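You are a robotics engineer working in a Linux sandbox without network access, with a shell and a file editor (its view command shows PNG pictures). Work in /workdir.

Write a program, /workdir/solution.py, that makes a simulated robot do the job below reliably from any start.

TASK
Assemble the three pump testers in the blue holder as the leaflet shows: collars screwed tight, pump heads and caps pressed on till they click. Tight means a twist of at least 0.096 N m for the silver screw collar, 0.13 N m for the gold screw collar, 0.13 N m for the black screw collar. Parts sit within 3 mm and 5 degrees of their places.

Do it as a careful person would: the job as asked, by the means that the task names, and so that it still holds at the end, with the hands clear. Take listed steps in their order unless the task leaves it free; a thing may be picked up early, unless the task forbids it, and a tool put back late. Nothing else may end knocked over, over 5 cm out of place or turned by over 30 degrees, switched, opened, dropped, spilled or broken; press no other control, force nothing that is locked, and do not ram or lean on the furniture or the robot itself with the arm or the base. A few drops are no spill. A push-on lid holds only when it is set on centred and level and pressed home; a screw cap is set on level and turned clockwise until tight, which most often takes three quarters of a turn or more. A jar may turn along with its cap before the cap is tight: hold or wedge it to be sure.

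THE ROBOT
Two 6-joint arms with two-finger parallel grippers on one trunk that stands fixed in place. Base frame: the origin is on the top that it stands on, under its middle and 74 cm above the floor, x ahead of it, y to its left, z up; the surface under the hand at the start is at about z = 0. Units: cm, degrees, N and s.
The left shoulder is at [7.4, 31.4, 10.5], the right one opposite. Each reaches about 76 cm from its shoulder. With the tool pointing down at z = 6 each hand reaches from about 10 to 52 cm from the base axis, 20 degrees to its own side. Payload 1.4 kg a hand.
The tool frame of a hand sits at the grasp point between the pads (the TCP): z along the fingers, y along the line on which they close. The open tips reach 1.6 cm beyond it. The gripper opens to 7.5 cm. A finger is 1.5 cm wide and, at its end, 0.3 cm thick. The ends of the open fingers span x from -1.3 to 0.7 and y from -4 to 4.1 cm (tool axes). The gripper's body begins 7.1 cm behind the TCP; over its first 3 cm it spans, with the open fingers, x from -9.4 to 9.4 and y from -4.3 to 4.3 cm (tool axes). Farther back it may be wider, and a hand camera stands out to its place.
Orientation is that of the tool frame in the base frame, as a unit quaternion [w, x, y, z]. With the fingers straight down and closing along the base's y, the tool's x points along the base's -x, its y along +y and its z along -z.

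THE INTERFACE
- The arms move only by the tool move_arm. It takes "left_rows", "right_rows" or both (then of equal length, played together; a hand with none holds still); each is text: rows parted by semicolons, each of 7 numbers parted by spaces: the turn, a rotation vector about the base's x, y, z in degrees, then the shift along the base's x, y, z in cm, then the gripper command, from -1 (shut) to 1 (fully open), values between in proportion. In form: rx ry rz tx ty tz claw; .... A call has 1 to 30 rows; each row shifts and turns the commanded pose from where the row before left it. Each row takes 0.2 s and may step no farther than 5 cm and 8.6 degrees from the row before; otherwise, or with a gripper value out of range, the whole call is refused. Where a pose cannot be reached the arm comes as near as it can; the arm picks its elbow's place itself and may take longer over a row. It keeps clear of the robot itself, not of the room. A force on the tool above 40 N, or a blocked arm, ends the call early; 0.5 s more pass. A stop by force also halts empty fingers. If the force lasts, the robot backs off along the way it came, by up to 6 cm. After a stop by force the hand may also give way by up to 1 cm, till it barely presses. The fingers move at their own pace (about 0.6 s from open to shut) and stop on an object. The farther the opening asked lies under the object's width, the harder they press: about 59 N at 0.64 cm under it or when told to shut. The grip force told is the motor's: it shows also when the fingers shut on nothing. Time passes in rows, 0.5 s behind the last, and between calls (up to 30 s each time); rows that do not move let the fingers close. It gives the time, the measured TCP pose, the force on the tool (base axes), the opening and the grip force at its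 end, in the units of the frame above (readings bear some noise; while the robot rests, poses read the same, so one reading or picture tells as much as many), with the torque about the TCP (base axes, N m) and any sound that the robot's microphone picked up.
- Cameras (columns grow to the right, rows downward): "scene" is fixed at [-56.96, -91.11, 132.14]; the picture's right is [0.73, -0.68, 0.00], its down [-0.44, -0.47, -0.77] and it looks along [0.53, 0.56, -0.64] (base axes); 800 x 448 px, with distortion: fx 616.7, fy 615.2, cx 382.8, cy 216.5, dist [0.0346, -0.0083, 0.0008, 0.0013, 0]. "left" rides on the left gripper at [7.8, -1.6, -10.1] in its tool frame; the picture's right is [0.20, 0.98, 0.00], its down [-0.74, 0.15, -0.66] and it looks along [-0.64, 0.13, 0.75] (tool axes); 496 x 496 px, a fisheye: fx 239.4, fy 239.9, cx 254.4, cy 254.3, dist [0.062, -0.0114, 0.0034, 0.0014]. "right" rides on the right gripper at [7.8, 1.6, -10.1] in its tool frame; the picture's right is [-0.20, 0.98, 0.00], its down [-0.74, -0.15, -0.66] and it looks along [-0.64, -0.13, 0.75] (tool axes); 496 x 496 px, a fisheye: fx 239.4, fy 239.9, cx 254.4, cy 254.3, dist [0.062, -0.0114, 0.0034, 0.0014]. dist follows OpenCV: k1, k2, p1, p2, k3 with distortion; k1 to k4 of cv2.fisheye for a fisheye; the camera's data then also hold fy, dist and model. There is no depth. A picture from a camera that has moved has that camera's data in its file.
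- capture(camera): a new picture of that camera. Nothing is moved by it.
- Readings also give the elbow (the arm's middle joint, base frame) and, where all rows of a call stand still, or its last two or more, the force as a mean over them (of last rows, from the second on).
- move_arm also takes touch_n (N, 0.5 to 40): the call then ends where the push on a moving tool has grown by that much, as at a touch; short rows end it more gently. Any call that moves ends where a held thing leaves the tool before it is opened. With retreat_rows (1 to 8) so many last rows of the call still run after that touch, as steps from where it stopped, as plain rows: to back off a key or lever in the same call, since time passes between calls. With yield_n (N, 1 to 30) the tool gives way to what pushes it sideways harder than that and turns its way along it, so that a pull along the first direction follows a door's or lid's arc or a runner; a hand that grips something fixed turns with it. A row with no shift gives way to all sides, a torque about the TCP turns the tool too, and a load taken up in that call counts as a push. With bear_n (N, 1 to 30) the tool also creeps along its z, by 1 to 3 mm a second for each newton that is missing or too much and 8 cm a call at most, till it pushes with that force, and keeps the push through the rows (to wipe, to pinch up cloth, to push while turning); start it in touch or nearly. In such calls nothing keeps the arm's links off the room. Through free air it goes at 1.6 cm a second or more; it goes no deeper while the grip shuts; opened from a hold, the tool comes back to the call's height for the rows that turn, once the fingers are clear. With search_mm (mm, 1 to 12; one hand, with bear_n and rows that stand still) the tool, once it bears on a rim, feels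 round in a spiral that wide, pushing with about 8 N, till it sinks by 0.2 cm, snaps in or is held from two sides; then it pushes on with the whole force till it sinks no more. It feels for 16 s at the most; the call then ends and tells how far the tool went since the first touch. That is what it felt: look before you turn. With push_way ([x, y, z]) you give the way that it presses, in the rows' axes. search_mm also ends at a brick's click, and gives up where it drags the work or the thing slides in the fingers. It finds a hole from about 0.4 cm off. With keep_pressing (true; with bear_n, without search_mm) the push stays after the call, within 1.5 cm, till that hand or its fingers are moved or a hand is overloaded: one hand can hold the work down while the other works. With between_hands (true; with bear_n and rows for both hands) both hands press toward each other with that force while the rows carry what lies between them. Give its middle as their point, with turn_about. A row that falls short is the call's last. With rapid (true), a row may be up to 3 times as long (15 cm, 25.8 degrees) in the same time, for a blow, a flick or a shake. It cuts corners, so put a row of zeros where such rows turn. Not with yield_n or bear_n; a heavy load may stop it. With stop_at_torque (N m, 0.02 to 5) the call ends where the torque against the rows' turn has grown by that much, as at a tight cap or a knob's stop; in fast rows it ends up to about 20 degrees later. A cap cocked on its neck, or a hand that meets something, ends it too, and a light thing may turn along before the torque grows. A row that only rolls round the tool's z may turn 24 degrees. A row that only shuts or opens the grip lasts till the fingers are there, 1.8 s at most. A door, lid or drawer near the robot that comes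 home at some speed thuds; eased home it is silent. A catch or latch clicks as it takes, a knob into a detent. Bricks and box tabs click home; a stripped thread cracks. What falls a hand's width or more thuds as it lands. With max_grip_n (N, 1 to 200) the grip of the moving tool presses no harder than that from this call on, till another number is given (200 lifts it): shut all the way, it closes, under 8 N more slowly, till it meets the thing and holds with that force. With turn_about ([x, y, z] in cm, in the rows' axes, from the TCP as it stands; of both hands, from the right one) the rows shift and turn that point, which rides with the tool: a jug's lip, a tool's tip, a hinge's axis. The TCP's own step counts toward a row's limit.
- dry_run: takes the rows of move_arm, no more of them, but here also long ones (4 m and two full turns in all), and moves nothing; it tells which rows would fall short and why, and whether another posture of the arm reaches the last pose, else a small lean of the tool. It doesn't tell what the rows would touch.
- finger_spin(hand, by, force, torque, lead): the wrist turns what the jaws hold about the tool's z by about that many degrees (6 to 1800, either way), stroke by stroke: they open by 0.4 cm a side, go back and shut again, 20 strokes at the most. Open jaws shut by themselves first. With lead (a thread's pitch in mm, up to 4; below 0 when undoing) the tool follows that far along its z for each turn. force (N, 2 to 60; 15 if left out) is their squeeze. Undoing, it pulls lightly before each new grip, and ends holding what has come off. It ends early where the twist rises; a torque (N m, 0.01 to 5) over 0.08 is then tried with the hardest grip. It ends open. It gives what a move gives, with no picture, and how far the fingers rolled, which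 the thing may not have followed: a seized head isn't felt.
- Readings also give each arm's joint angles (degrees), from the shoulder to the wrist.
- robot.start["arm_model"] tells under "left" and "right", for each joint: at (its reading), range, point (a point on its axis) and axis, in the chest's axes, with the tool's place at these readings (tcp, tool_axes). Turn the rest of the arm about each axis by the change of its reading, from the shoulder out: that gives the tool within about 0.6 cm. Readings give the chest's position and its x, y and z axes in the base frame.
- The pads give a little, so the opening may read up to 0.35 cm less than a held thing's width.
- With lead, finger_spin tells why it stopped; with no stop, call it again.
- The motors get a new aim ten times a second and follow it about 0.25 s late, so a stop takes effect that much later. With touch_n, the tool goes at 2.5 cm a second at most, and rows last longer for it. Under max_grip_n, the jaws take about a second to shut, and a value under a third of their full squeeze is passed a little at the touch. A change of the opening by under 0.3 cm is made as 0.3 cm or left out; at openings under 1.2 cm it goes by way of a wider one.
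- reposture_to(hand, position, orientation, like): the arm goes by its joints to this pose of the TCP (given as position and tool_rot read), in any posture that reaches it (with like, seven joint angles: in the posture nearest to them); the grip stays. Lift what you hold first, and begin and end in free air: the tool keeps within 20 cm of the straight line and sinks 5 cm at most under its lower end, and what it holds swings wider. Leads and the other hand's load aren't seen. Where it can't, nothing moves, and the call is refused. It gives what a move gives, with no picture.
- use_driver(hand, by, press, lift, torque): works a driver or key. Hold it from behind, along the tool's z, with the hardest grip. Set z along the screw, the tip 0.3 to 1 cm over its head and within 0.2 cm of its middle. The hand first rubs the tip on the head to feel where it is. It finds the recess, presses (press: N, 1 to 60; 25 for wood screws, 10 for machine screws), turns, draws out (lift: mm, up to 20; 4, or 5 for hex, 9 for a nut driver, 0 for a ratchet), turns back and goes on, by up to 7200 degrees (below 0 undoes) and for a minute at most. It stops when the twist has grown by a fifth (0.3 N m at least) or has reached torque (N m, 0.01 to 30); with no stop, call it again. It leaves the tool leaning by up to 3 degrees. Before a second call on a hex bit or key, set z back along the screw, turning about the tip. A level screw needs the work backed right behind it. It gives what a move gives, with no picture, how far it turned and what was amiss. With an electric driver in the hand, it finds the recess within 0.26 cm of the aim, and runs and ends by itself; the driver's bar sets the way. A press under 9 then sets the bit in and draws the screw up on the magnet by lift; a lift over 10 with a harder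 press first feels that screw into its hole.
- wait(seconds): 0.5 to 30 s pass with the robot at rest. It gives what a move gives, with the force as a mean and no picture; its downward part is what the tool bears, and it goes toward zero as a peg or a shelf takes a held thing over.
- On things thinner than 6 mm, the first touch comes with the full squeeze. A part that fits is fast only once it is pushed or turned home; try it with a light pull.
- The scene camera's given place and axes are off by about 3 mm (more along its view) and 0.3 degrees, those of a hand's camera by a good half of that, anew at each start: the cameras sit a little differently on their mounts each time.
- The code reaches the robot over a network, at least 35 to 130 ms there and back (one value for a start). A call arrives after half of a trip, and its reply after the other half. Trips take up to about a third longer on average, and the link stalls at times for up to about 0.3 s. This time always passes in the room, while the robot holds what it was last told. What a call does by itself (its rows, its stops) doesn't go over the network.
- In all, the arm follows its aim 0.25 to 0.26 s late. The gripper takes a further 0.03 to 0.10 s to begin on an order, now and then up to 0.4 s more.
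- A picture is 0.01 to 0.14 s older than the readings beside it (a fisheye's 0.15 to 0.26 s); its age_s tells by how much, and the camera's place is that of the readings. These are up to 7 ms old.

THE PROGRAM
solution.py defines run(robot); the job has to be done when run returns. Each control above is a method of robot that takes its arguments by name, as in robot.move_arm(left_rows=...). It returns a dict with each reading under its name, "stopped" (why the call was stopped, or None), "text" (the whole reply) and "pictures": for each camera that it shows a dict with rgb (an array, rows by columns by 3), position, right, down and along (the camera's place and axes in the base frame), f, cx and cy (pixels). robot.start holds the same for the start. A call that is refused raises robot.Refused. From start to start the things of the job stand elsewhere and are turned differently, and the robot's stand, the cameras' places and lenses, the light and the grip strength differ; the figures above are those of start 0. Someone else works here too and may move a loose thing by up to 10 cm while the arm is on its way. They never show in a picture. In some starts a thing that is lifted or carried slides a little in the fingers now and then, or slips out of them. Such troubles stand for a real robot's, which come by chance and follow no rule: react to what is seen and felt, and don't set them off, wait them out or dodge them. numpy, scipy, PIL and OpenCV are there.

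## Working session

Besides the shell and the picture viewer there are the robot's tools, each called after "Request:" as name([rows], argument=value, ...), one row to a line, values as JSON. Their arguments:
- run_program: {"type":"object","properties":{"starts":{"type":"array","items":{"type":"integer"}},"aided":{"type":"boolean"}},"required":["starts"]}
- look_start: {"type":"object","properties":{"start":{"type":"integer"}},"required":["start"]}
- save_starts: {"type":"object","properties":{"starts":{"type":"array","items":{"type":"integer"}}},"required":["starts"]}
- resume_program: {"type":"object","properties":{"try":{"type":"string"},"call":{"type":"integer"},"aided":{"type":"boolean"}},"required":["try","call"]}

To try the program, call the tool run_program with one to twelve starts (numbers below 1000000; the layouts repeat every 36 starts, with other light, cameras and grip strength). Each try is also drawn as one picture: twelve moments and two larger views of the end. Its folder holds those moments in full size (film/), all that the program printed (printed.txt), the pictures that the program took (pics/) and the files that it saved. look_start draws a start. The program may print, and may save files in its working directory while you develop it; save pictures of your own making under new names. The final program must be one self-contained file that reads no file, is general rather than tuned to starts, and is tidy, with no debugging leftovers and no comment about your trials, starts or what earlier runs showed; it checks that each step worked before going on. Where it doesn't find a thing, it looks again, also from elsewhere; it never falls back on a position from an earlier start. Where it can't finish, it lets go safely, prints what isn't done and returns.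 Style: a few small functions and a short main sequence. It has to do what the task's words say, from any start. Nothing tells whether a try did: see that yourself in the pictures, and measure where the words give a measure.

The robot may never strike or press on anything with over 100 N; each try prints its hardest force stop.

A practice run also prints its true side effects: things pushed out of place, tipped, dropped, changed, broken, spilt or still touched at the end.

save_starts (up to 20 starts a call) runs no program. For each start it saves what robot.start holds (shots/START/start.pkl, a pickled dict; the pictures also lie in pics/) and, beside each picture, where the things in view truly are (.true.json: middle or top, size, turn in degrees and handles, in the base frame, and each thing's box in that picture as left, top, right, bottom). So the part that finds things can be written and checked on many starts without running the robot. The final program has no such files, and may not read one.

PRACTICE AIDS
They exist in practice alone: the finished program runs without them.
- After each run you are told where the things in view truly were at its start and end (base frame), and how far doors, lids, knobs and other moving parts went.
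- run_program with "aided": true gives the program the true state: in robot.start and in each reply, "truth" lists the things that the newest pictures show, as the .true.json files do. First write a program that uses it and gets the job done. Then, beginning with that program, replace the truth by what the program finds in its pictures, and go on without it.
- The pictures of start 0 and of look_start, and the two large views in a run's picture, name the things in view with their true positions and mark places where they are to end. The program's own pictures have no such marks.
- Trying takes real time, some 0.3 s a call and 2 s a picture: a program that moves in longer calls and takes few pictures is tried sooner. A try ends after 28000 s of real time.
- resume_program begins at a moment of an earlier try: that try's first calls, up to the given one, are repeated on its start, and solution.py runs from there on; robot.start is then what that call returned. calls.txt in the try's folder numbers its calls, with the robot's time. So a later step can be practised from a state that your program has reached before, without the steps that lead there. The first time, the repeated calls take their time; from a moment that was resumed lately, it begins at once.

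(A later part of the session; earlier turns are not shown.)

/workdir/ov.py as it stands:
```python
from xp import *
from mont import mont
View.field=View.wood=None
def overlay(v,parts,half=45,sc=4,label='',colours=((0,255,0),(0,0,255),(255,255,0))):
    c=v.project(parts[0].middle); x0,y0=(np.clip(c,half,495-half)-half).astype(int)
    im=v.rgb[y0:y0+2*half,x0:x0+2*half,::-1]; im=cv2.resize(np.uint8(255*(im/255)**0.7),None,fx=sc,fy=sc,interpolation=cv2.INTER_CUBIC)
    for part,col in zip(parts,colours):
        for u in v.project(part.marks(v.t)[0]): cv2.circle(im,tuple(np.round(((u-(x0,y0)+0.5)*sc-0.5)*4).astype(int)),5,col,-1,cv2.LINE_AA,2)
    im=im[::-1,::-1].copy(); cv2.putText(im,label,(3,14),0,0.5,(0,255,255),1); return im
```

```bash
cd /workdir && time python q3.py
```

```text
runs/032_start44/ck_803.pkl [12.5  33.36  0.8 ] [1.28 0.14 0.  ]
   base left spin 75 pitch -40 roll 0 [10.71  0.75  0.13] table 0.75 column 0.79@[0.4  1.5  1.35 0.27] solid 0.91 [ 5.69 30.07  0.25]@5 keep 0.68@19 1.95@2 0.13@3
   high left spin 52 pitch -45 roll 0 [ 7.32 -0.13  0.41] table -0.13 column 1.17@[0.4  1.5  1.35 0.27] solid 1.36 [ 6.   30.    0.25]@5 keep 1.85@5 2.65@2 0.46@3
   roll left spin 60 pitch -35 roll 10 [9.12 1.03 1.38] table 1.28 column 1.03@[0.4  1.5  1.35 0.27] solid 1.41 [ 6.   30.    0.25]@4 keep 1.90@5 2.74@2 1.40@3
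   roll2 left spin 60 pitch 0 roll 30 [8.77 0.45 0.9 ] table 0.45 column 1.19@[0.4  1.5  1.35 0.27] solid 1.67 [ 6.   30.    0.25]@5 keep 2.47@5 1.29@19 2.50@13
runs/032_start62/ck_739.pkl [10.5  24.34  0.8 ] [ 0.7  -0.09  0.  ]
   base left spin 0 pitch -20 roll 0 [14.14 -0.36 -0.08] table 1.44 column -0.36@[0.3  1.6  0.5  0.45] solid 0.04 [ 7.03 29.79  0.25]@5 keep 0.63@5 0.17@19 -0.08@3
   base right spin 135 pitch 50 roll 0 [23.57 -0.57  0.28] table -0.57 column 37.15@[ 10.3   1.6 -12.3   2.1] solid -0.27 [ 6.   30.    0.25]@5 keep 30.88@3 35.78@3 25.96@48
   high left spin 0 pitch -20 roll 0 [13.18 -0.36 -0.05] table 2.49 column -0.36@[0.3  1.6  0.5  0.45] solid 0.28 [ 7.03 29.79  0.25]@4 keep 0.62@5 0.11@19 0.00@3
   high right spin 142 pitch 50 roll 0 [19.86 -0.08  0.47] table -0.08 column 39.15@[ 10.3   1.6 -12.3   2.1] solid 0.08 [ 6.   30.    0.25]@5 keep 32.89@3 37.65@3 24.63@48
   roll left spin 352 pitch -20 roll 10 [12.24 -0.27  0.19] table 1.93 column -0.27@[0.4  1.5  1.35 0.27] solid 0.18 [ 6.   30.    0.25]@22 keep 0.26@22 0.95@19 2.21@16
   roll right spin 135 pitch 50 roll 10 [18.64  0.3   0.4 ] table 0.30 column 37.27@[ 10.3   1.6 -12.3   2.1] solid 0.35 [ 6.   30.    0.25]@5 keep 30.95@3 35.75@3 24.21@48
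   roll2 left spin 0 pitch -15 roll 30 [ 7.82 -0.27 -0.18] table 0.13 column -0.27@[0.4  1.5  1.35 0.27] solid -0.19 [19.5  20.59  1.59]@34 keep -0.12@5 1.68@16 3.42@13
   roll2 right spin 82 pitch 30 roll 30 [28.66 -0.15  0.24] table -0.15 column 31.77@[ 10.3   1.6 -12.3   2.1] solid -0.07 [ 7.03 29.79  7.  ]@4 keep 25.23@3 30.10@3 22.27@3
runs/032_start67/ck_579.pkl [12.5  27.01  0.8 ] [ 0.26 -0.26  0.  ]
   base left spin 22 pitch -40 roll 0 [ 8.42 -0.29  0.1 ] table 0.75 column 0.42@[0.4  1.65 1.35 0.27] solid -0.29 [22.25 38.26  1.59]@40 keep 1.45@5 1.79@19 0.53@3
   base right spin 315 pitch -30 roll 0 [ 0.66 -0.21 -0.45] table 1.33 column 41.76@[-7.4 -2.6 -8.4  2.2] solid -0.21 [17.   16.76  1.45]@34 keep 35.96@38 40.86@38 23.77@48
   high left spin 22 pitch -45 roll 0 [ 6.45 -0.37 -0.11] table -0.13 column 0.42@[0.4  1.65 1.35 0.27] solid -0.37 [22.25 38.26  1.59]@40 keep 1.44@5 2.03@16 0.78@3
   high right spin 315 pitch -35 roll 0 [ 0.46 -0.54 -0.45] table 1.69 column 41.59@[-7.4 -2.6 -8.4  2.2] solid -0.54 [17.   16.76  1.45]@34 keep 35.82@38 40.73@38 24.46@48
   roll left spin 338 pitch -25 roll 20 [8.26 0.47 0.41] table 0.47 column 1.33@[  8.4  -1.6 -10.8   1.7] solid 0.53 [31.34  9.76  5.15]@-1 keep 1.57@22 1.24@2 0.74@3
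   roll right spin 315 pitch -40 roll -10 [-0.43 -0.75 -0.45] table 0.56 column 41.86@[-7.4 -2.6 -8.4  2.2] solid -0.75 [17.   16.76  1.45]@37 keep 36.06@38 40.98@38 23.16@48
   roll2 left spin 330 pitch -15 roll 30 [ 8.33 -0.25  0.37] table -0.25 column 1.02@[  8.4  -1.6 -10.8   1.7] solid 0.07 [17.   16.76  1.45]@34 keep 0.65@36 0.93@16 0.87@2
   roll2 right spin 338 pitch -40 roll 30 [27.74 -0.74 -0.45] table -0.74 column 42.10@[ -4.4   0.  -15.5   3.2] solid 0.01 [17.   16.76  1.45]@35 keep 36.54@48 40.92@48 24.21@3Traceback (most recent call last):
  File "/workdir/q3.py", line 12, in <module>
    d=dv.load(f); cell=tr.unlight(d['cell']); part=[p for p in cell.parts if str(p)==name][0]; cell.tried=[]
  File "/workdir/dv.py", line 38, in load
    with open(path,'rb') as f: return U(f).load()
         ~~~~^^^^^^^^^^^
FileNotFoundError: [Errno 2] No such file or directory: 'runs/032_start42/ck_95.pkl'

real	0m37.433s
user	0m35.500s
sys	0m0.705s
```

```bash
cd /workdir && grep -nE "PICK|Trying|Stopping|DONE|REGAIN|SEARCH|FOUND" runs/032_start42/trace.txt | cut -c1-200 | head -60; cat dv.py; cat db.py
```

```text
84:[98 153] PICK serum bottle left at [26.25 -7.72  4.1 ] grasp 0 pitch 15 spin 0 score 0.99  T-B [-0.03 -0.1   0.  ] tilt 0/0
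125:[137 248] DONE serum bottle hops 0 time 95 T-B [-0.01  0.    0.  ] tilt 0/0
126:[137 248] PICK cleanser bottle left at [ 17.   -11.22   5.3 ] grasp 0 pitch 15 spin 180 score 0.99  T-B [-0.18  0.    0.  ] tilt 0/0
166:[176 312] DONE cleanser bottle hops 0 time 63 T-B [ 0.01 -0.    0.  ] tilt 0/0
167:[176 312] PICK foundation bottle left at [ 15.25 -29.47   4.6 ] grasp 1 pitch 60 spin 135 score 0.31 RELAY [17.34 -9.19  4.6 ] T-B [-0.13  0.25  0.  ] tilt 0/0
172:[179 328] Trying again: the foundation bottle lies otherwise than thought.
174:[180 329] PICK foundation bottle right at [ 15.54 -29.05   4.6 ] grasp 1 pitch 10 spin 262 score 0.31 RELAY [ 16.12 -10.32   4.6 ] T-B [-0.42 -0.17  0.  ] tilt 0/0
196:[202 385] PICK foundation bottle left at [ 16.14 -10.25   4.6 ] grasp 0 pitch 15 spin 0 score 0.99  T-B [ 0.08 -0.47  0.  ] tilt 0/0
237:[243 460] DONE foundation bottle hops 0 time 75 T-B [0. 0. 0.] tilt 0/0
238:[243 460] PICK serum pump left at [32.47 38.27  8.45] grasp 0 pitch 30 spin 0 score 1.00  T-B [-0.04  0.01  0.05] tilt 0/0
280:[284 523] DONE serum pump hops 0 time 63 T-B [ 0.09 -0.1  -0.05] tilt 0/0
281:[284 523] PICK foundation pump left at [32.49 50.27  7.95] grasp 0 pitch 30 spin 0 score 1.00  T-B [-0.06  0.01  0.05] tilt 0/0
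323:[326 590] DONE foundation pump hops 0 time 67 T-B [-0.1  -0.1  -0.05] tilt 0/0
324:[326 590] PICK cleanser pump left at [32.48 44.27  7.25] grasp 0 pitch 30 spin 0 score 1.00  T-B [-0.05  0.01  0.05] tilt 0/0
366:[368 658] DONE cleanser pump hops 0 time 68 T-B [-0.09 -0.1  -0.05] tilt 0/0
367:[368 658] PICK serum collar left at [ 23.   -16.47   0.9 ] grasp 0 pitch 15 spin 248 score 0.99  T-B [ 0.12 -0.05  0.  ] tilt 0/0
461:[462 808] DONE serum collar hops 0 time 150 T-B [-0.01  0.    0.  ] tilt 0/0
462:[462 808] PICK foundation collar left at [11.5  16.28  0.9 ] grasp 0 pitch 15 spin 330 score 0.99  T-B [-0.08  0.2   0.  ] tilt 0/0
559:[560 963] DONE foundation collar hops 0 time 155 T-B [0. 0. 0.] tilt 0/0
560:[560 963] PICK cleanser collar left at [34.   -0.72  0.9 ] grasp 0 pitch 15 spin 0 score 0.99  T-B [0.02 0.1  0.  ] tilt 0/0
663:[658 1123] DONE cleanser collar hops 2 time 160 T-B [ 0.01 -0.    0.  ] tilt 0/0
664:[658 1123] PICK foundation head left at [17.75 15.53  0.8 ] grasp 0 pitch 20 spin 345 score 0.93  T-B [0.07 0.05 0.  ] tilt 0/0
702:[691 1177] DONE foundation head hops 0 time 54 T-B [0. 0. 0.] tilt 0/0
703:[691 1177] PICK serum head left at [32.25 19.03  0.8 ] grasp 0 pitch -20 spin 292 score 0.41  T-B [ 0.17 -0.05  0.  ] tilt 0/0
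740:[724 1255] DONE serum head hops 0 time 78 T-B [0.09 0.1  0.  ] tilt 0/0
741:[724 1255] PICK cleanser head left at [12.5  25.78  0.8 ] grasp 0 pitch -25 spin 22 score 0.18  T-B [ 0.12 -0.6   0.  ] tilt 0/0
747:[733 1291] Trying again: the fingers are held up on their way to the cleanser head.
749:[734 1293] PICK cleanser head left at [12.68 25.11  0.8 ] grasp 0 pitch -15 spin 15 score 0.31  T-B [-0.06  0.07  0.  ] tilt 0/0
751:[735 1307] Trying again: the left arm was stopped on its way: None.
754:[736 1308]    REGAIN lift [ 0.7  -3.07 -1.76  1.47  1.28  0.85]
756:[737 1309] PICK cleanser head left at [12.68 25.11  0.8 ] grasp 0 pitch -15 spin 15 score 0.18  T-B [-0.06  0.07  0.  ] tilt 0/0
820:[803 1446]    REGAIN lift [-0.22  0.16  2.29 -0.91 -1.   -0.8 ]
821:[804 1448] Trying again: the cleanser head does not go in.
829:[816 1471] PICK cleanser head right at [ 23.85 -11.95   0.8 ] grasp 0 pitch 15 spin 142 score 0.99  T-B [-0.23  0.13  0.  ] tilt 0/0
870:[852 1535] DONE cleanser head hops 0 time 64 T-B [ 0.01 -0.    0.  ] tilt 0/0
871:[852 1535] PICK foundation cap left at [24.75 56.53  1.59] grasp 0 pitch 50 spin 0 score 0.90  T-B [0.07 0.05 0.01] tilt 90/90
924:[906 1638] DONE foundation cap hops 0 time 103 T-B [0. 0. 0.] tilt 0/0
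925:[906 1638] PICK serum cap left at [16.    0.53  1.45] grasp 0 pitch -85 spin 180 score 0.47 RELAY [19.33 43.3   1.45] T-B [ 0.02  0.05 -0.05] tilt 90/90
946:[928 1707] PICK serum cap left at [19.8  43.08  1.45] grasp 0 pitch 55 spin 0 score 0.94  T-B [-0.17 -0.1   0.05] tilt 90/90
1016:[1001 1843] DONE serum cap hops 4 time 136 T-B [ 0.09 -0.1   0.  ] tilt 0/0
1017:[1001 1843] PICK cleanser cap left at [32.25  8.03  1.74] grasp 2 pitch -90 spin 180 score 0.15 RELAY [18.08 50.59  1.74] T-B [0.17 0.05 0.06] tilt 90/90
1024:[1011 1879] Trying again: the fingers are held up on their way to the cleanser cap.
1026:[1012 1881] PICK cleanser cap left at [32.24  8.11  1.74] grasp 2 pitch -90 spin 180 score 0.09 RELAY [ 25.11 -13.66   1.74] T-B [ 0.19 -0.03  0.06] tilt 90/90
1047:[1033 1931] PICK cleanser cap right at [ 24.89 -13.54   1.74] grasp 0 pitch 55 spin 345 score 0.89  T-B [-0.26 -0.28 -0.04] tilt 90/90
1139:[1128 2104] Trying again: the cleanser cap does not click.
1143:[1131 2110] PICK cleanser cap left at [26.18  4.64 13.02] grasp 0 pitch 20 spin 142 score 0.93  T-B [-0.16  0.24 -0.12] tilt 0/1
1167:[1152 2147] DONE cleanser cap hops 0 time 37 T-B [0.01 0.1  0.  ] tilt 0/0
"""dev helpers: spy on the robot, checkpoints"""
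import pickle, io, time, os, numpy as np
class Spy:
    def __init__(s, robot):
        s.robot=robot; s.start=robot.start; s.Refused=robot.Refused; s.n=0; s.log=[]; s.truth={}; s.clock=0; s.say=print
        s.note(robot.start)
    def note(s,r):
        t=r.get('truth')
        if t:
            for x in (t['things'] if isinstance(t,dict) else t): s.truth[x['name']]=dict(x,n=s.n)
        if 'clock' in r: s.clock=r['clock']
    def __getattr__(s,name):
        if name.startswith('__'): raise AttributeError(name)
        f=getattr(s.robot,name)
        def call(**k):
            r=f(**k); s.n+=1; s.note(r)
            s.log.append(dict(n=s.n,name=name,args=k,r={a:b for a,b in r.items() if a!='pictures'}))
            if name!='capture':
                odd=[l for l in r['text'].split('\n') if l.strip() and not l.startswith(('left_','right_','chest','clock')) and 'joints allow' not in l and not l.startswith('stops so far')]
                if odd or r['stopped']: s.say('  !!','|'.join(odd),'| stopped:',r['stopped'])
            return r
        return call
class P(pickle.Pickler):
    def persistent_id(s,o): return 'robot' if isinstance(o,Spy) else None
    def reducer_override(s,o):
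        if isinstance(o,np.ndarray) and o.dtype==np.float32 and o.ndim==3 and o.shape[2]==3 and o.shape[0]>400:
            import cv2
            return unpng,(cv2.imencode('.png',o.astype(np.uint8))[1].tobytes(),)
        return NotImplemented
def unpng(b):
    import cv2
    return cv2.imdecode(np.frombuffer(b,np.uint8),1).astype(np.float32)
def save(obj,path):
    with open(path,'wb') as f: P(f).dump(obj)
def load(path,robot=None):
    class U(pickle.Unpickler):
        def persistent_load(s,i): return robot
    with open(path,'rb') as f: return U(f).load()
def checkpoint(cell,name,**extra):
    r=cell.robot
    save(dict(cell=cell,n=r.n,truth=r.truth,**extra),f'ck_{name}.pkl')
    print(f'CHECKPOINT {name} call {r.n} clock {r.clock}',flush=True)
def restore(path,robot):
    d=load(path,robot); robot.n=d['n']; robot.truth=d['truth']; return d
def dump(robot): pickle.dump(robot.log,open('log.pkl','wb'))
"""load the recorded shots of a traced run"""
import pickle,cv2,glob
from ov import *
import tr as _tr
import importlib,core
def load(run,callers=None):
    out=[]
    files=sorted((f for f in glob.glob(f'runs/{run}/pics/*.png') if '/000_' not in f),key=lambda f:int(f.split('/')[-1].split('_')[0]))
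    S=pickle.load(open(f'runs/{run}/shots.pkl','rb')); files=files[len(files)-len(S):]
    for s,f in zip(S,files):
        assert f.endswith(s['arm']+'.png'); f=[f]
        if callers and s['caller'] not in callers: continue
        s['cell']=cell=_tr.unlight(s['cell']); v=View.__new__(View); v.__dict__.update(s['view']); del v.n
        v.arm=cell.arms[s['arm']=='right']; s['file']=f[0]; s['v']=v; s['run']=run
        s['p']=cell.parts[s['part']] if s['part'] is not None else None
        out.append(s)
    return out
def pix(s):
    v=s['v']; v.rgb=cv2.imread(s['file'])[...,::-1].astype(np.float32); v.field=v.wood=None; return v
def tpos(s,part=None):
    x=s['truth'].get(aid.name(part or s['p'])); return np.array(x['centre'])-s['off'],x
```

```bash
cd /workdir && sed -n 741,830p runs/032_start42/trace.txt | cut -c1-230; sed -n 1017,1030p runs/032_start42/trace.txt | cut -c1-230
```

```text
[724 1255] PICK cleanser head left at [12.5  25.78  0.8 ] grasp 0 pitch -25 spin 22 score 0.18  T-B [ 0.12 -0.6   0.  ] tilt 0/0
[725 1274]    travel left [12.85 25.93  5.92] miss [ 0.13 -0.11 -0.16] q [  1.2  -10.48 138.83  74.96 100.6  -21.4 ]
[727 1276] look approach left
[727 1276]   fit locate cleanser head score 0.80 paint 0.85 moved [ 0.18 -0.67  0.  ] rot [0. 0. 0.] T-B [-0.06  0.07  0.  ] (along 0.03 across 0.09) tilt 0/0
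[728 1278]    settle approach [13.03 25.25  5.92] miss [0.14 0.01 0.07] rot [-0.34  0.55  0.03] lines 1 bias [ 0.64  0.65  0.06 -0.31 -0.19  0.39]
[733 1291]    settle approach [13.03 25.25  1.92] miss [ 0.08  0.05 -0.69] rot [ 0.34 -0.19 -0.11] lines 5 bias [ 0.34  2.5   2.4  -2.5  -1.04 -0.11]
[733 1291] Trying again: the fingers are held up on their way to the cleanser head.
[734 1293]    line lift [12.96 25.21  7.11] f 0 miss [ 0.63 -0.41  1.17] rot [-2.24 -3.39  0.51] F [ 2.2 -1.3 -0.3] w 2.99 
[734 1293] PICK cleanser head left at [12.68 25.11  0.8 ] grasp 0 pitch -15 spin 15 score 0.31  T-B [-0.06  0.07  0.  ] tilt 0/0
[735 1307]   !! left hand out of reach, approached as far as the arm can: row 4 (row 4: the arm would meet the robot's body; short by 0.4 cm and 1.0 degrees) | stopped: None
[735 1307] Trying again: the left arm was stopped on its way: None.
[736 1308]   !! left hand out of reach, approached as far as the arm can: row 1 (row 1: the arm would meet the robot's body; short by 0.5 cm and 1.0 degrees) | stopped: None
[736 1308]    line lift [12.62 25.45  9.77] f 0 miss [0.01 0.   4.5 ] rot [ 0.   -0.02  0.  ] F [2.5 2.2 0.5] w 2.99 
[736 1308]    REGAIN lift [ 0.7  -3.07 -1.76  1.47  1.28  0.85]
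[737 1309]   !! left hand out of reach, approached as far as the arm can: row 1 (row 1: the arm would meet the robot's body; short by 0.3 cm and 2.0 degrees) | stopped: None
[737 1309] PICK cleanser head left at [12.68 25.11  0.8 ] grasp 0 pitch -15 spin 15 score 0.18  T-B [-0.06  0.07  0.  ] tilt 0/0
[738 1324]    travel left [12.91 25.17  5.97] miss [ 0.12 -0.2   0.4 ] q [ -7.8  -17.7  140.8   71.89  97.7  -25.1 ]
[740 1325] look approach left
[740 1325]   fit locate cleanser head score 0.70 paint 0.81 moved [-0.06  0.02  0.  ] rot [0. 0. 0.] T-B [0.   0.06 0.  ] (along -0.02 across 0.05) tilt 0/0
[741 1328]    settle approach [12.84 25.18  5.97] miss [-0.11 -0.1   0.29] rot [-0.51  0.54  0.01] lines 1 bias [ 0.53  2.5   1.91 -1.62 -0.51  0.2 ]
[746 1340]    settle approach [12.84 25.18  1.97] miss [ 0.22 -0.01 -0.32] rot [0.05 0.07 0.06] lines 5 bias [ 0.45  2.5   2.1  -2.5  -0.62  0.29]
[747 1342]    grip pick (0, 55) w 1.67 f 59.9
[749 1343] look measure_hold left
[749 1343]   fit measure_hold cleanser head score 0.28 paint 0.63 moved [0.24 0.13 0.  ] rot [0. 0. 0.] T-B [-0.27  0.09 -0.  ] (along 0.24 across 0.16) tilt 0/0
[749 1343]   HOLD cleanser head held [-0.7   0.06  2.14] T-B [-0.13  0.12 -0.02] (along 0.10 across 0.16) tilt 0/0
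[750 1345]    line lift [12.56 25.35  6.27] f 0 miss [-0.37  0.03  0.38] rot [0.48 0.96 0.33] F [-1.  -0.4 -2.1] w 1.67 
[751 1348]    travel left [26.02  4.64 17.65] miss [-1.57 -0.11  1.2 ] q [ -35.36    7.26   90.67   79.31  103.29 -105.4 ]
[752 1350]    grip insert (0, 55) w 1.67 f 60.1
[754 1354]    settle gauge [26.02  4.64 16.95] miss [-1.08 -0.07  0.89] rot [-2.52  0.9   0.22] lines 2 bias [ 1.14  1.    2.5  -2.12  0.88  0.85]
[756 1356] look gauge left
[756 1356]   as_seen gauge shift [ 0.22 -0.04  0.2 ] edges 61 
[756 1356]   lean [-0.38 -0.92]
[758 1361]    settle touch_down [25.61  4.61 17.15] miss [-0.95  0.05  0.16] rot [-1.23  0.93 -0.25] lines 2 bias [ 1.07 -0.    2.5  -2.25  1.88  0.92]
[762 1368]    lower touch_down -> 0.14 at [-0.08 -0.91  0.14] F [-1.3  1.1  0.3] TRUE [ 0.06 -0.39  0.8 ] tilt 3
[763 1369]    line touch_down [25.61  4.61 16.85] f 0 miss [-0.99  0.25  0.12] rot [-0.35  1.42 -0.3 ] F [-3.7  1.2 -4. ] w 1.67 
[765 1374]    settle touch_down [25.29  4.74 17.15] miss [-0.72  0.38 -0.57] rot [0.47 1.37 0.17] lines 2 bias [ 1.07 -0.84  2.5  -2.14  2.5   0.77]
[766 1376]    lower touch_down -> 2.30 at [ 0.05 -0.86  2.3 ] F [ 2.4 -1.6  2.5] TRUE [0.16 0.07 2.9 ] tilt 2
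[767 1377]    line touch_down [25.29  4.74 18.35] f 0 miss [-0.79  0.4  -0.6 ] rot [ 0.69  1.86 -0.11] F [-1.5  0.7 -1.5] w 1.67 
[768 1378]    line gauge [26.11  4.25 18.35] f 0 miss [-0.63  0.25 -0.81] rot [ 0.85  2.09 -0.2 ] F [-2.9  0.7 -1.2] w 1.67 
[768 1378]   GAUGE cleanser head e 1.50 TRUE [ 0.3  -0.75  4.4 ] tilt 3
[770 1383]    settle peck [26.11  4.25 18.23] miss [-0.77  0.32 -0.82] rot [ 0.64  2.   -0.11] lines 2 bias [ 1.1  -1.19  2.5  -2.12  2.5   0.88]
[771 1385]    lower peck -> 2.38 at [ 0.06 -0.83  2.38] F [ 0.   0.1 -1.7] TRUE [ 0.36 -0.87  4.5 ] tilt 3
[771 1385]   PECK cleanser head gate 0.80 -> 1.58 False at [ 0.06 -0.83] TRUE [ 0.36 -0.87  4.5 ] tilt 3
[771 1385]   INSERTED cleanser head False left e 1.50 at [ 0.17 -1.08  3.88] hops 1 TRUE [ 0.36 -0.87  4.5 ] tilt 3
[772 1386]    line lift [26.7   3.94 17.65] f 0 miss [-0.64  0.2  -0.72] rot [ 0.6   1.86 -0.04] F [ 0.1  0.  -0.6] w 1.67 
[774 1394]    travel left [26.12  4.86 17.65] miss [-0.48  0.35 -0.73] q [-60.77   3.91  89.89  81.38  83.04 109.31]
[775 1396]    grip insert (0, 55) w 1.67 f 59.8
[777 1400]    settle gauge [26.12  4.86 16.95] miss [-0.18  0.33 -0.73] rot [ 0.83 -3.19  0.25] lines 2 bias [-0.4  -2.5   2.5  -2.5   1.   -0.62]
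[779 1402] look gauge left
[779 1402]   as_seen gauge shift [ 0.32  0.09 -0.02] edges 77 
[779 1402]   lean [0.5  0.06]
[781 1407]    settle touch_down [26.57  4.21 16.93] miss [ 0.06  0.41 -1.09] rot [ 1.17 -2.3   0.12] lines 2 bias [-1.4  -2.5   2.5  -2.5  -0.   -1.61]
[782 1409]    lower touch_down -> 3.35 at [-0.09  0.47  3.35] F [ 0.3  1.5 -1.4] TRUE [-0.    0.96  3.7 ] tilt 1
[783 1410]    line touch_down [26.57  4.21 19.18] f 0 miss [-0.04  0.6  -1.31] rot [ 1.46 -1.32  0.09] F [ 0.3 -2.2  1.4] w 1.67 
[784 1411]    line gauge [26.66  4.83 19.18] f 0 miss [ 0.03  0.73 -1.03] rot [ 1.14 -1.82  0.25] F [ 2.8 -4.1  3.2] w 1.67 
[784 1411]   GAUGE cleanser head e 2.55 TRUE [0.03 0.79 5.4 ] tilt 1
[786 1416]    settle peck [26.66  4.83 19.06] miss [ 0.01  0.54 -1.25] rot [ 1.04 -0.93  0.  ] lines 2 bias [-1.78 -2.5   2.5  -2.5  -1.   -2.01]
[787 1418]    lower peck -> 3.13 at [-0.06  0.6   3.13] F [-0.3  1.6 -2.8] TRUE [0.15 0.61 6.1 ] tilt 1
[787 1418]   PECK cleanser head gate 0.80 -> 2.33 False at [-0.06  0.6 ] TRUE [0.15 0.61 6.1 ] tilt 1
[787 1418]   INSERTED cleanser head False left e 2.55 at [0.15 0.64 5.68] hops 2 TRUE [0.15 0.61 6.1 ] tilt 1
[788 1419]    line lift [26.7   4.31 17.64] f 0 miss [ 0.14  0.55 -1.3 ] rot [ 0.85 -1.12  0.31] F [-1.1  2.1 -2.4] w 1.67 
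[789 1421]    travel left [26.11  4.87 17.65] miss [-0.1   0.7  -1.62] q [-64.04   5.38  87.19  83.01  79.31  99.  ]
[790 1422]    grip insert (0, 55) w 1.67 f 60.7
[792 1427]    settle gauge [26.11  4.87 16.95] miss [-0.19  0.39 -1.44] rot [ 0.66  0.04 -0.2 ] lines 2 bias [-2.1  -2.5   2.5  -2.5  -2.12 -2.46]
[794 1428] look gauge left
[794 1428]   as_seen gauge shift [0.38 0.1  0.37] edges 86 
[794 1428]   lean [ 1.09 -0.23]
[796 1433]    settle touch_down [26.73  4.37 17.32] miss [-0.2   0.42 -1.52] rot [0.59 0.2  0.01] lines 2 bias [-2.01 -2.5   2.5  -2.5  -2.21 -2.36]
[797 1436]    lower touch_down -> 4.03 at [0.11 0.52 4.03] F [0.2 0.8 0.2] TRUE [0.19 0.93 4.8 ] tilt 2
[798 1436]   !! left hand out of reach, approached as far as the arm can: row 2 (row 2: joint 4 at its end (1 is at the shoulder); short by 0.3 cm and 1.0 degrees) | stopped: None
[798 1436]    line touch_down [26.73  4.37 20.24] f 0 miss [-0.26  0.49 -0.6 ] rot [1.23 0.49 0.05] F [-1.5  4.7 -4.6] w 1.67 
[799 1438]   !! left hand out of reach, approached as far as the arm can: row 2 (row 2: joint 4 at its end (1 is at the shoulder); short by 0.4 cm and 2.0 degrees) | stopped: None
[799 1438]    line gauge [26.68  4.98 20.24] f 0 miss [-0.26  0.89 -0.58] rot [0.9  0.13 0.07] F [-1.5  1.4 -3. ] w 1.67 
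[799 1438]   GAUGE cleanser head e 3.23 TRUE [0.1  0.95 6.  ] tilt 2
[801 1442]    settle peck [26.68  4.98 20.13] miss [-0.09  0.46 -0.99] rot [2.09 0.13 0.66] lines 2 bias [-2.5  -1.77  2.5  -2.5  -2.5  -2.5 ]
[802 1444]    lower peck -> 2.54 at [-0.06  0.74  2.54] F [0.  0.2 0.7] TRUE [0.23 0.63 6.6 ] tilt 3
[802 1444]   PECK cleanser head gate 0.80 -> 1.74 False at [-0.06  0.74] TRUE [0.23 0.63 6.6 ] tilt 3
[802 1444]   INSERTED cleanser head False left e 3.23 at [0.15 0.81 5.76] hops 3 TRUE [0.23 0.63 6.6 ] tilt 3
[803 1446]    line lift [26.78  4.43 17.64] f 0 miss [-0.04  0.51 -1.03] rot [ 1.61 -0.21  0.66] F [ 1.2 -1.3  1.4] w 1.67 
[803 1446]    REGAIN lift [-0.22  0.16  2.29 -0.91 -1.   -0.8 ]
[804 1448] Trying again: the cleanser head does not go in.
[805 1450]    line lift [26.82  4.04 21.38] f 0 miss [-0.17  0.18 -0.11] rot [0.11 0.39 0.08] F [ 0.8 -0.3 -1.2] w 1.67 
[806 1453]    travel left [ 23.89 -11.99   6.25] miss [ 0.57 -0.11 -0.65] q [-76.38  33.24  77.62  64.6   78.4  104.  ]
[808 1458]    settle set_down [ 23.89 -11.99   2.85] miss [ 0.03 -0.1  -0.2 ] rot [-0.27 -0.02  0.  ] lines 2 bias [-1.63 -1.48  2.5  -2.5  -2.21 -1.77]
[813 1467]    lower set_down -> -0.52 at [ 0.08 -0.11 -0.52] F [0.3 0.6 0.5] TRUE [ -1.61  16.72 -13.  ] tilt 2
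[814 1468]    push release f 0 at [ 24.   -11.85   1.82] miss [-0.03 -0.04 -0.09] rot [ 0.03 -0.   -0.05] F [ 1.2 -5.5 -0.3] w 1.67 
[815 1469]    grip release (2.87,) w 2.87 f 0.1
[816 1471]    line lift [ 23.99 -11.85   5.78] f 0 miss [-0.04 -0.19  0.1 ] rot [-0.39 -0.48 -0.03] F [-1.7  4.8 -1.8] w 2.87 
[816 1471] PICK cleanser head right at [ 23.85 -11.95   0.8 ] grasp 0 pitch 15 spin 142 score 0.99  T-B [-0.23  0.13  0.  ] tilt 0/0
[818 1480]    travel left [17.7  47.42 21.66] miss [-0.7  -0.2   0.47] q [ 54.09 -44.49 124.08  50.47  91.51  -3.5 ]
[1001 1843] PICK cleanser cap left at [32.25  8.03  1.74] grasp 2 pitch -90 spin 180 score 0.15 RELAY [18.08 50.59  1.74] T-B [0.17 0.05 0.06] tilt 90/90
[1002 1860]    travel left [32.25  8.03  6.64] miss [-0.6   0.75 -1.49] q [-37.89  21.48  87.89  64.01  90.7  -14.9 ]
[1004 1861] look approach left
[1004 1861]   fit locate cleanser cap score 0.59 paint 0.59 moved [-0.01  0.08  0.  ] rot [-0.   0.   0.7] T-B [ 0.19 -0.03  0.06] (along -0.18 across 0.05) tilt 90/90
[1004 1861]   orient cleanser cap 8.4
[1006 1866]    settle approach [32.24  8.11  6.64] miss [-0.64  0.46 -0.72] rot [1.85 4.59 0.33] lines 2 bias [-1.2  -1.   -0.45 -0.98 -0.76 -1.42]
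[1011 1879]    settle approach [32.24  8.11  2.65] miss [-0.55  0.36 -0.21] rot [ 0.84  1.63 -0.38] lines 5 bias [-0.91  1.25 -2.04  1.52  0.15 -1.11]
[1011 1879] Trying again: the fingers are held up on their way to the cleanser cap.
[1012 1881]    line lift [32.76  7.76  7.35] f 0 miss [-0.31  0.15  0.15] rot [ 0.57  1.08 -0.12] F [-1.1  1.2 -2.3] w 6.24 
[1012 1881] PICK cleanser cap left at [32.24  8.11  1.74] grasp 2 pitch -90 spin 180 score 0.09 RELAY [ 25.11 -13.66   1.74] T-B [ 0.19 -0.03  0.06] tilt 90/90
[1013 1894]    travel left [32.24  8.11  6.64] miss [-0.79  0.4  -0.65] q [-36.52  25.2   84.89  67.09  92.01 -15.  ]
[1015 1896] look approach left
[1015 1896]   fit locate cleanser cap score 0.59 paint 0.62 moved [0.  0.1 0. ] rot [0. 0. 0.] T-B [ 0.19 -0.12  0.06] (along -0.22 across -0.04) tilt 90/90
[1015 1896]   orient cleanser cap 8.7
```

```bash
cd /workdir && tail -25 runs/032_start44/trace.txt | cut -c1-230;  tail -12 runs/032_start62/trace.txt | cut -c1-230; sed -n '/\[579 /,$p' runs/032_start67/trace.txt | grep -v "orbit" | cut -c1-210 | head -90
```

```text
[833 1446]   !! left hand out of reach, approached as far as the arm can: row 5 (row 5: the arm would meet the robot's body; short by 0.5 cm and 2.0 degrees) | stopped: None
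[833 1446]    settle approach [12.54 33.75  1.79] miss [-0.01 -0.   -0.6 ] rot [-0.4   0.37  0.16] lines 1 bias [ 0.86 -1.46  2.15 -2.21  1.18  1.13]
[833 1446] Trying again: the fingers are held up on their way to the serum head.
[834 1448]    line lift [12.55 33.75  6.9 ] f 0 miss [-0.01 -0.01  0.18] rot [ 0.22 -0.12 -0.  ] F [-1.  -0.2 -0.6] w 2.7 
[834 1448]    REGAIN lift [ 0.01 -0.54 -0.12  0.41 -0.01  0.  ]
[835 1450] PICK serum head left at [12.39 33.19  0.8 ] grasp 0 pitch -40 spin 75 score 0.01  T-B [0.12 0.07 0.  ] tilt 0/0
[836 1463]    travel left [12.54 33.75  5.79] miss [-0.02 -0.04 -0.32] q [ 58.6    5.01 134.42  76.48  99.7  -11.8 ]
[838 1464] look approach left
[838 1464]   fit locate serum head score 0.66 paint 0.71 moved [-0.01  0.    0.  ] rot [0. 0. 0.] T-B [0.14 0.07 0.  ] (along -0.10 across -0.11) tilt 0/0
[839 1467]    settle approach [12.53 33.75  5.79] miss [ 0.03  0.08 -0.03] rot [0.11 0.07 0.15] lines 1 bias [ 0.95 -1.34  2.02 -2.28  1.12  1.01]
[840 1468]   !! left hand out of reach, approached as far as the arm can: row 5 (row 5: the arm would meet the robot's body; short by 0.5 cm and 2.0 degrees) | stopped: None
[840 1468]    settle approach [12.53 33.75  1.79] miss [-0.02 -0.11 -0.56] rot [-0.29  0.22 -0.09] lines 1 bias [ 0.95 -1.34  2.02 -2.28  1.12  1.01]
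[840 1468] Trying again: the fingers are held up on their way to the serum head.
[841 1470]    line lift [12.54 33.86  6.85] f 0 miss [ 0.   -0.16  0.16] rot [-0.35 -0.23  0.05] F [ 1.3  3.3 -0.7] w 2.7 
[841 1470]    REGAIN lift [-0.01 -0.27  0.1   0.39  0.33  0.19]
[842 1473] PICK serum head left at [12.38 33.19  0.8 ] grasp 0 pitch -40 spin 75 score 0.00  T-B [0.14 0.07 0.  ] tilt 0/0
[843 1487]    travel left [12.53 33.75  5.79] miss [ 0.08 -0.02 -0.29] q [ 58.79   4.9  134.61  76.42  99.51 -11.7 ]
[845 1488] look approach left
[845 1488]   fit locate serum head score 0.71 paint 0.71 moved [ 0.05 -0.03  0.  ] rot [0. 0. 0.] T-B [0.09 0.1  0.  ] (along -0.12 across -0.06) tilt 0/0
[846 1490]    settle approach [12.58 33.72  5.79] miss [-0.04  0.05 -0.04] rot [-0.04  0.17  0.19] lines 1 bias [ 1.18 -1.14  2.   -2.33  1.    0.95]
[848 1495]   !! left hand out of reach, approached as far as the arm can: row 3 (row 3: the arm would meet the robot's body; short by 0.3 cm and 2.0 degrees) | stopped: None
[848 1495]    settle approach [12.58 33.72  1.79] miss [-0.11 -0.18 -0.51] rot [ 0.48 -0.68 -0.05] lines 2 bias [ 1.14 -0.85  2.32 -2.5   0.99  0.98]
[848 1495] Trying again: the fingers are held up on their way to the serum head.
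[848 1495] DEV ABORT
[848 1495] sbo0 fbo2 cbo4 spu0 fpu0 cpu0 sco0 fco5 cco2 che0 fhe1 cpu 136
[781 1377]    line lift [31.09  9.97 24.2 ] f 0 miss [-0.02  0.08 -0.29] rot [0.49 0.06 0.26] F [ 0.5 -0.1  0. ] w 2.85 
[781 1377] Trying again: no way to take hold of the serum head.
[782 1393]    line lift [31.12  9.9  24.49] f 0 miss [-0.22  0.13 -0.39] rot [0.63 0.59 0.1 ] F [ 3.4 -2.5  3.9] w 2.85 
[782 1393] Trying again: no way to take hold of the serum head.
[783 1410]    line lift [31.33  9.77 24.87] f 0 miss [-0.06  0.07 -0.11] rot [0.48 0.   0.33] F [-2.3  1.1 -1.9] w 2.85 
[783 1410] Trying again: no way to take hold of the serum head.
[784 1427]    line lift [31.39  9.71 24.97] f 0 miss [-0.13  0.11 -0.26] rot [0.49 0.39 0.16] F [-0.3 -0.7 -0.8] w 2.85 
[784 1427] Trying again: no way to take hold of the serum head.
[785 1444]    line lift [31.52  9.61 25.23] f 0 miss [-0.08  0.09 -0.2 ] rot [0.49 0.26 0.18] F [ 1.6 -1.9  2.2] w 2.85 
[785 1444] Trying again: no way to take hold of the serum head.
[785 1444] DEV ABORT
[785 1444] sbo0 ! fbo0 cbo0 spu0 fpu0 cpu0 fco5 cco0 sco0 fhe0 che0 cpu 168
[579 955] look shows left
[579 955]   as_seen shows shift [ 0.21 -0.03  0.23] edges 48 
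[579 955]   fit shows cleanser collar score 0.46 paint 0.35 moved [ 0.1  -0.05 -0.13] rot [0. 0. 0.] T-B [-0.2  -0.14 -0.1 ] (along -0.23 across -0.08) tilt 0/0
[579 955] DONE cleanser collar hops 2 time 174 T-B [ 0. -0.  0.] tilt 0/0
[579 955] PICK foundation collar right at [ 6.5  -6.74  0.9 ] grasp 0 pitch 35 spin 135 score 0.75  T-B [-0.16 -0.1   0.  ] tilt 0/0
[580 961]    travel left [18.29 47.73 21.48] miss [ 0.18  0.44 -0.09] q [ 54.81 -42.28 119.39  56.47  90.09  -4.1 ]
[581 967]    travel right [ 6.87 -7.1   6.29] miss [-0.15 -0.04 -0.49] q [ 75.6  -21.7  137.33  43.92  61.6  -59.  ]
[583 968] look approach right
[583 968]   fit locate foundation collar score 0.55 paint 0.85 moved [-0.44  0.    0.  ] rot [0. 0. 0.] T-B [ 0.28 -0.1   0.  ] (along 0.26 across -0.13) tilt 0/0
[584 970]    settle approach [ 6.43 -7.1   6.29] miss [ 0.08  0.02 -0.06] rot [0.03 0.12 0.08] lines 1 bias [-0.35  0.23  0.   -0.03 -0.26 -0.41]
[585 974]    settle approach [ 6.43 -7.1   2.29] miss [ 0.02 -0.01 -0.07] rot [-0.32  0.1  -0.2 ] lines 1 bias [-0.37  0.39 -0.05 -0.01 -0.24 -0.32]
[586 974]   !! stopped in row 1 (right hand): the force on the tool passed its limit at 40 N (the readings are from after the stop); the commanded pose is now the measured one | stopped: stopped in row 1 (right
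[586 974]    grip pick (0, 55) w 2.57 f 50.1
[588 975] look measure_hold right
[588 975]   fit measure_hold foundation collar score 0.41 paint 0.73 moved [-0.12  0.24  0.  ] rot [0. 0. 0.] T-B [ 0.37 -0.36  0.1 ] (along 0.52 across -0.00) tilt 1/0
[588 975]   HOLD foundation collar held [ 1.08 -0.09  2.05] T-B [ 0.11 -0.1  -0.02] (along 0.15 across -0.00) tilt 1/0
[589 977]    line lift [ 6.38 -7.02  6.42] f 0 miss [-0.07  0.05  0.01] rot [ 0.56 -0.12  0.36] F [-1.  -1.1 -1.6] w 2.57 
[589 977]    REGAIN lift [ 0.17 -0.43  0.36 -0.4  -0.07 -0.2 ]
[591 983]    travel right [31.14 18.02 16.1 ] miss [-0.19  0.43 -0.27] q [ 61.51  43.36  39.58  61.1   86.6  -10.4 ]
[593 984] look has_slid right
[593 984]   fit has_slid foundation collar score 0.55 paint 0.51 moved [-0.09  0.05  0.18] rot [ 0.72 -0.29 -0.  ] T-B [-0.   -0.22 -0.05] (along 0.21 across -0.08) tilt 1/1
[593 984]   fit has_slid foundation collar score 0.44 paint 0.44 moved [0.   0.01 0.18] rot [ 0.69 -0.28 -0.  ] T-B [-0.1  -0.18 -0.05] (along 0.20 across 0.02) tilt 1/1
[594 985]    grip insert (0, 55) w 2.57 f 49.6
[596 990]    settle gauge [31.14 18.02 15.63] miss [ 0.07  0.04 -0.15] rot [ 0.05 -0.36 -0.1 ] lines 2 bias [ 0.04  0.05 -0.53  0.09 -0.14  0.14]
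[598 991] look gauge right
[598 991]   as_seen gauge shift [-0.01  0.13  0.12] edges 56 
[598 991]   lean [-0.02 -1.35]
[600 996]    settle touch_down [30.03 18.49 15.75] miss [ 0.1  -0.31 -0.02] rot [-0.25 -0.08  0.09] lines 2 bias [-0.21 -0.48  0.35 -0.32 -0.22 -0.06]
[602 1000]    lower touch_down -> 4.35 at [ 0.19 -0.25  4.35] F [-1.3 -1.  -0.2] TRUE [0.33 1.05 4.6 ] tilt 1
[603 1001]    line touch_down [30.03 18.49 15.87] f 0 miss [-0.08  0.14 -0.35] rot [-0.37 -0.1   0.02] F [1.8 2.1 1.2] w 2.57 
[604 1002]    line gauge [31.14 17.7  15.87] f 0 miss [-0.12  0.06  0.22] rot [ 0.05 -0.22  0.06] F [4.5 9.7 4. ] w 2.57 
[604 1002]   GAUGE foundation collar e 0.42 TRUE [ 0.41 -0.04  4.9 ] tilt 0
[606 1007]    settle peck [31.14 17.7  14.65] miss [ 0.01  0.08 -0.37] rot [-0.04  0.02 -0.  ] lines 2 bias [-0.13 -0.07  0.31 -0.52 -0.24  0.02]
[610 1015]    lower peck -> 1.52 at [0.12 0.   1.52] F [-1.6 -3.3 -2.2] TRUE [ 0.5 -0.1  2.2] tilt 1
[610 1015]   PECK foundation collar gate 2.70 -> -1.18 True at [0.12 0.  ] TRUE [ 0.5 -0.1  2.2] tilt 1
[612 1020]    settle peck [31.14 17.7  13.25] miss [0.04 0.22 0.19] rot [ 0.31 -0.33  0.11] lines 2 bias [-0.17 -0.06  0.28 -0.59 -0.21 -0.05]
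[615 1025]    lower peck -> 0.98 at [-0.11  0.01  0.98] F [ 0.6 -0.1  0.7] TRUE [ 0.32 -0.02  1.6 ] tilt 2
[615 1025]   PECK foundation collar gate 1.40 -> -0.42 True at [-0.11  0.01] TRUE [ 0.32 -0.02  1.6 ] tilt 2
[616 1026]    lower goes_in -> 0.88 at [-0.21 -0.08  0.88] F [-0.8 -1.2  0.1] TRUE [ 0.18 -0.08  1.5 ] tilt 2
[616 1026]   INSERTED foundation collar True right e 0.42 at [ 0.09 -0.33  1.29] hops 0 TRUE [ 0.18 -0.08  1.5 ] tilt 2
[617 1028]    grip screw (0, np.float64(21.0)) w 2.57 f 20.5
[620 1032]    push screw f 0 at [31.15 18.2  12.14] miss [-0.15  0.02 -0.06] rot [-0.06  0.05  0.06] F [-1.7 -4.6 -2.5] w 2.56 
[621 1033]    grip screw (3.95,) w 3.96 f 0.0
[623 1038]    settle screw [31.46 17.77 12.18] miss [-0.08 -0.04  0.11] rot [-0.1   0.02  0.02] lines 1 bias [-0.14 -0.06  0.13 -0.39 -0.18 -0.03]
[624 1040]    grip screw (0, np.float64(21.0)) w 2.54 f 17.9
[629 1046]    push screw f 0 at [31.09 17.88 11.92] miss [-0.14  0.05 -0.07] rot [ 0.03 -0.11  0.14] F [-2.5 -7.3 -1.4] w 2.54 
[630 1047]    grip screw (3.95,) w 3.93 f 0.0
[634 1057]    settle screw [31.46 17.77 12.11] miss [-0.05  0.14 -0.63] rot [-0.31  0.19 -0.19] lines 3 bias [ 0.05  0.58 -0.37 -0.15 -0.14  0.21]
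[635 1059]    grip screw (0, np.float64(21.0)) w 1.07 f 17.9
[635 1059] Trying again: the fingers do not hold the foundation collar.
[636 1060]    push release f 0 at [31.48 17.67 12.76] miss [ 0.04 -0.   -0.  ] rot [ 0.05 -0.02 -0.04] F [-3.7 -6.  -3. ] w 1.07 
[637 1061]    grip release (2.27,) w 2.27 f 0.1
[638 1062]    line lift [31.52 17.7  13.45] f 0 miss [-0.13  0.09 -0.35] rot [-0.23  0.49  0.02] F [2.5 4.1 1.3] w 2.27 
[638 1062] PICK foundation collar left at [31.48 18.1  10.81] grasp 0 pitch 15 spin 0 score 1.00  T-B [-0.24  0.16 -0.91] tilt 0/1
[639 1068]    travel right [ 18.51 -47.73  21.54] miss [-0.37  0.08 -0.59] q [-54.43 -40.   117.54  55.43  90.12  -5.4 ]
[640 1073]    travel left [31.38 18.3  17.33] miss [-0.16  0.1   0.21] q [-25.7   -0.19  92.99  75.99  98.3   36.6 ]
[642 1074] look approach left
[642 1074]   fit locate foundation collar score 0.45 paint 0.34 moved [-0.38  0.58  0.  ] rot [0. 0. 0.] T-B [ 0.14 -0.42 -0.91] (along -0.44 across -0.05) tilt 0/1
[644 1079]    settle approach [31.   18.89 17.33] miss [-0.11  0.03  0.07] rot [-0.3  -0.25 -0.14] lines 2 bias [ 1.19 -1.12  0.27 -0.17  0.41  0.2 ]
[646 1084]    settle approach [31.   18.89 12.33] miss [-0.09  0.01 -0.01] rot [-0.02  0.11 -0.21] lines 2 bias [ 1.06 -1.32  0.48 -0.22  0.46  0.17]
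[647 1086]    grip pick (0, 55) w 1.01 f 50.3
[647 1086] Trying again: the fingers do not hold the foundation collar.
[648 1087]    push release f 0 at [31.18 18.91 12.49] miss [-0.01  0.01 -0.  ] rot [-0.01 -0.04  0.  ] F [-1.2  1.1 -0.1] w 1.01 
[649 1088]    grip release (2.21,) w 2.22 f 0.1
[650 1090]    line lift [31.18 18.9  17.  ] f 0 miss [0.07 0.01 0.17] rot [-0.04  0.24  0.03] F [-1.3  0.4 -1.6] w 2.22 
[650 1090] PICK foundation collar left at [31.1  18.69 10.81] grasp 0 pitch 15 spin 98 score 1.00  T-B [ 0.24 -0.42 -0.91] tilt 0/1
[651 1094]    travel left [30.89 18.55 17.33] miss [0.11 0.28 0.13] q [-24.31  -2.61  95.17  76.88  79.5  -57.5 ]
[653 1094] look approach left
[653 1094]   fit locate foundation collar score 0.38 paint 0.32 moved [ 0.07 -0.7   0.  ] rot [0. 0. 0.] T-B [ 0.17  0.28 -0.91] (along -0.28 across 0.19) tilt 0/1
[654 1097]    settle approach [30.96 17.85 17.33] miss [0.09 0.09 0.08] rot [ 1.75 -0.1   0.14] lines 1 bias [ 0.24 -0.51 -0.52  0.78 -0.54 -0.53]
[656 1103]    settle approach [30.96 17.85 12.33] miss [-0.03  0.01 -0.01] rot [ 0.23 -0.1  -0.04] lines 2 bias [ 0.16 -0.6  -0.28  0.62 -0.95 -0.53]
[657 1104]    grip pick (0, 55) w 1.04 f 50.0
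[657 1104] Trying again: the fingers do not hold the foundation collar.
[658 1105]    push release f 0 at [30.97 17.77 12.53] miss [ 0.03  0.05 -0.01] rot [0.01 0.   0.11] F [-2.   2.2 -2.1] w 1.04 
[659 1106]    grip release (2.24,) w 2.24 f 0.1
[660 1108]    line lift [30.98 17.78 17.03] f 0 miss [0.05 0.13 0.25] rot [0.45 0.26 0.13] F [-3.5  3.1 -4.7] w 2.24 
[660 1108] PICK foundation collar left at [31.17 17.99 10.81] grasp 0 pitch 15 spin 45 score 1.00  T-B [ 0.17  0.28 -0.91] tilt 0/1
[661 1110]    travel left [30.94 18.06 17.33] miss [ 0.23 -0.18  0.33] q [-26.32  -1.59  94.81  73.3   87.41  -8.6 ]
[663 1111] look approach left
[663 1111]   fit locate foundation collar score 0.36 paint 0.53 moved [-0.42  0.25  0.  ] rot [0. 0. 0.] T-B [ 0.59  0.03 -0.91] (along -0.54 across 0.22) tilt 0/1
[664 1114]    settle approach [30.52 18.31 17.33] miss [0.15 0.12 0.07] rot [-0.83 -0.81 -0.15] lines 1 bias [ 0.78 -1.48  0.47 -0.38 -0.39  0.13]
[665 1117]    settle approach [30.52 18.31 12.33] miss [ 0.04 -0.09  0.11] rot [ 0.13 -0.02 -0.04] lines 1 bias [ 0.67 -1.38  0.26 -0.24 -0.48  0.06]
[666 1119]    grip pick (0, 55) w 1.03 f 49.5
[666 1119] Trying again: the fingers do not hold the foundation collar.
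[667 1120]    push release f 0 at [30.58 18.44 12.5 ] miss [-0.   -0.01 -0.02] rot [-0.03 -0.03 -0.02] F [-1.9  1.4 -2.3] w 1.03 
[668 1121]    grip release (2.23,) w 2.24 f 0.0
[669 1123]    line lift [30.55 18.4  17.02] f 0 miss [-0.09  0.03 -0.2 ] rot [ 0.    0.24 -0.07] F [ 2.7 -2.3  3.3] w 2.24 
[669 1123] PICK foundation collar left at [30.75 18.23 10.81] grasp 0 pitch 15 spin 75 score 0.82  T-B [ 0.59  0.03 -0.91] tilt 0/1
[670 1125]    travel left [30.51 18.19 17.33] miss [ 0.06  0.15 -0.19] q [-25.91  -4.08  96.05  73.63  82.21 -36.2 ]
[672 1126] look approach left
```

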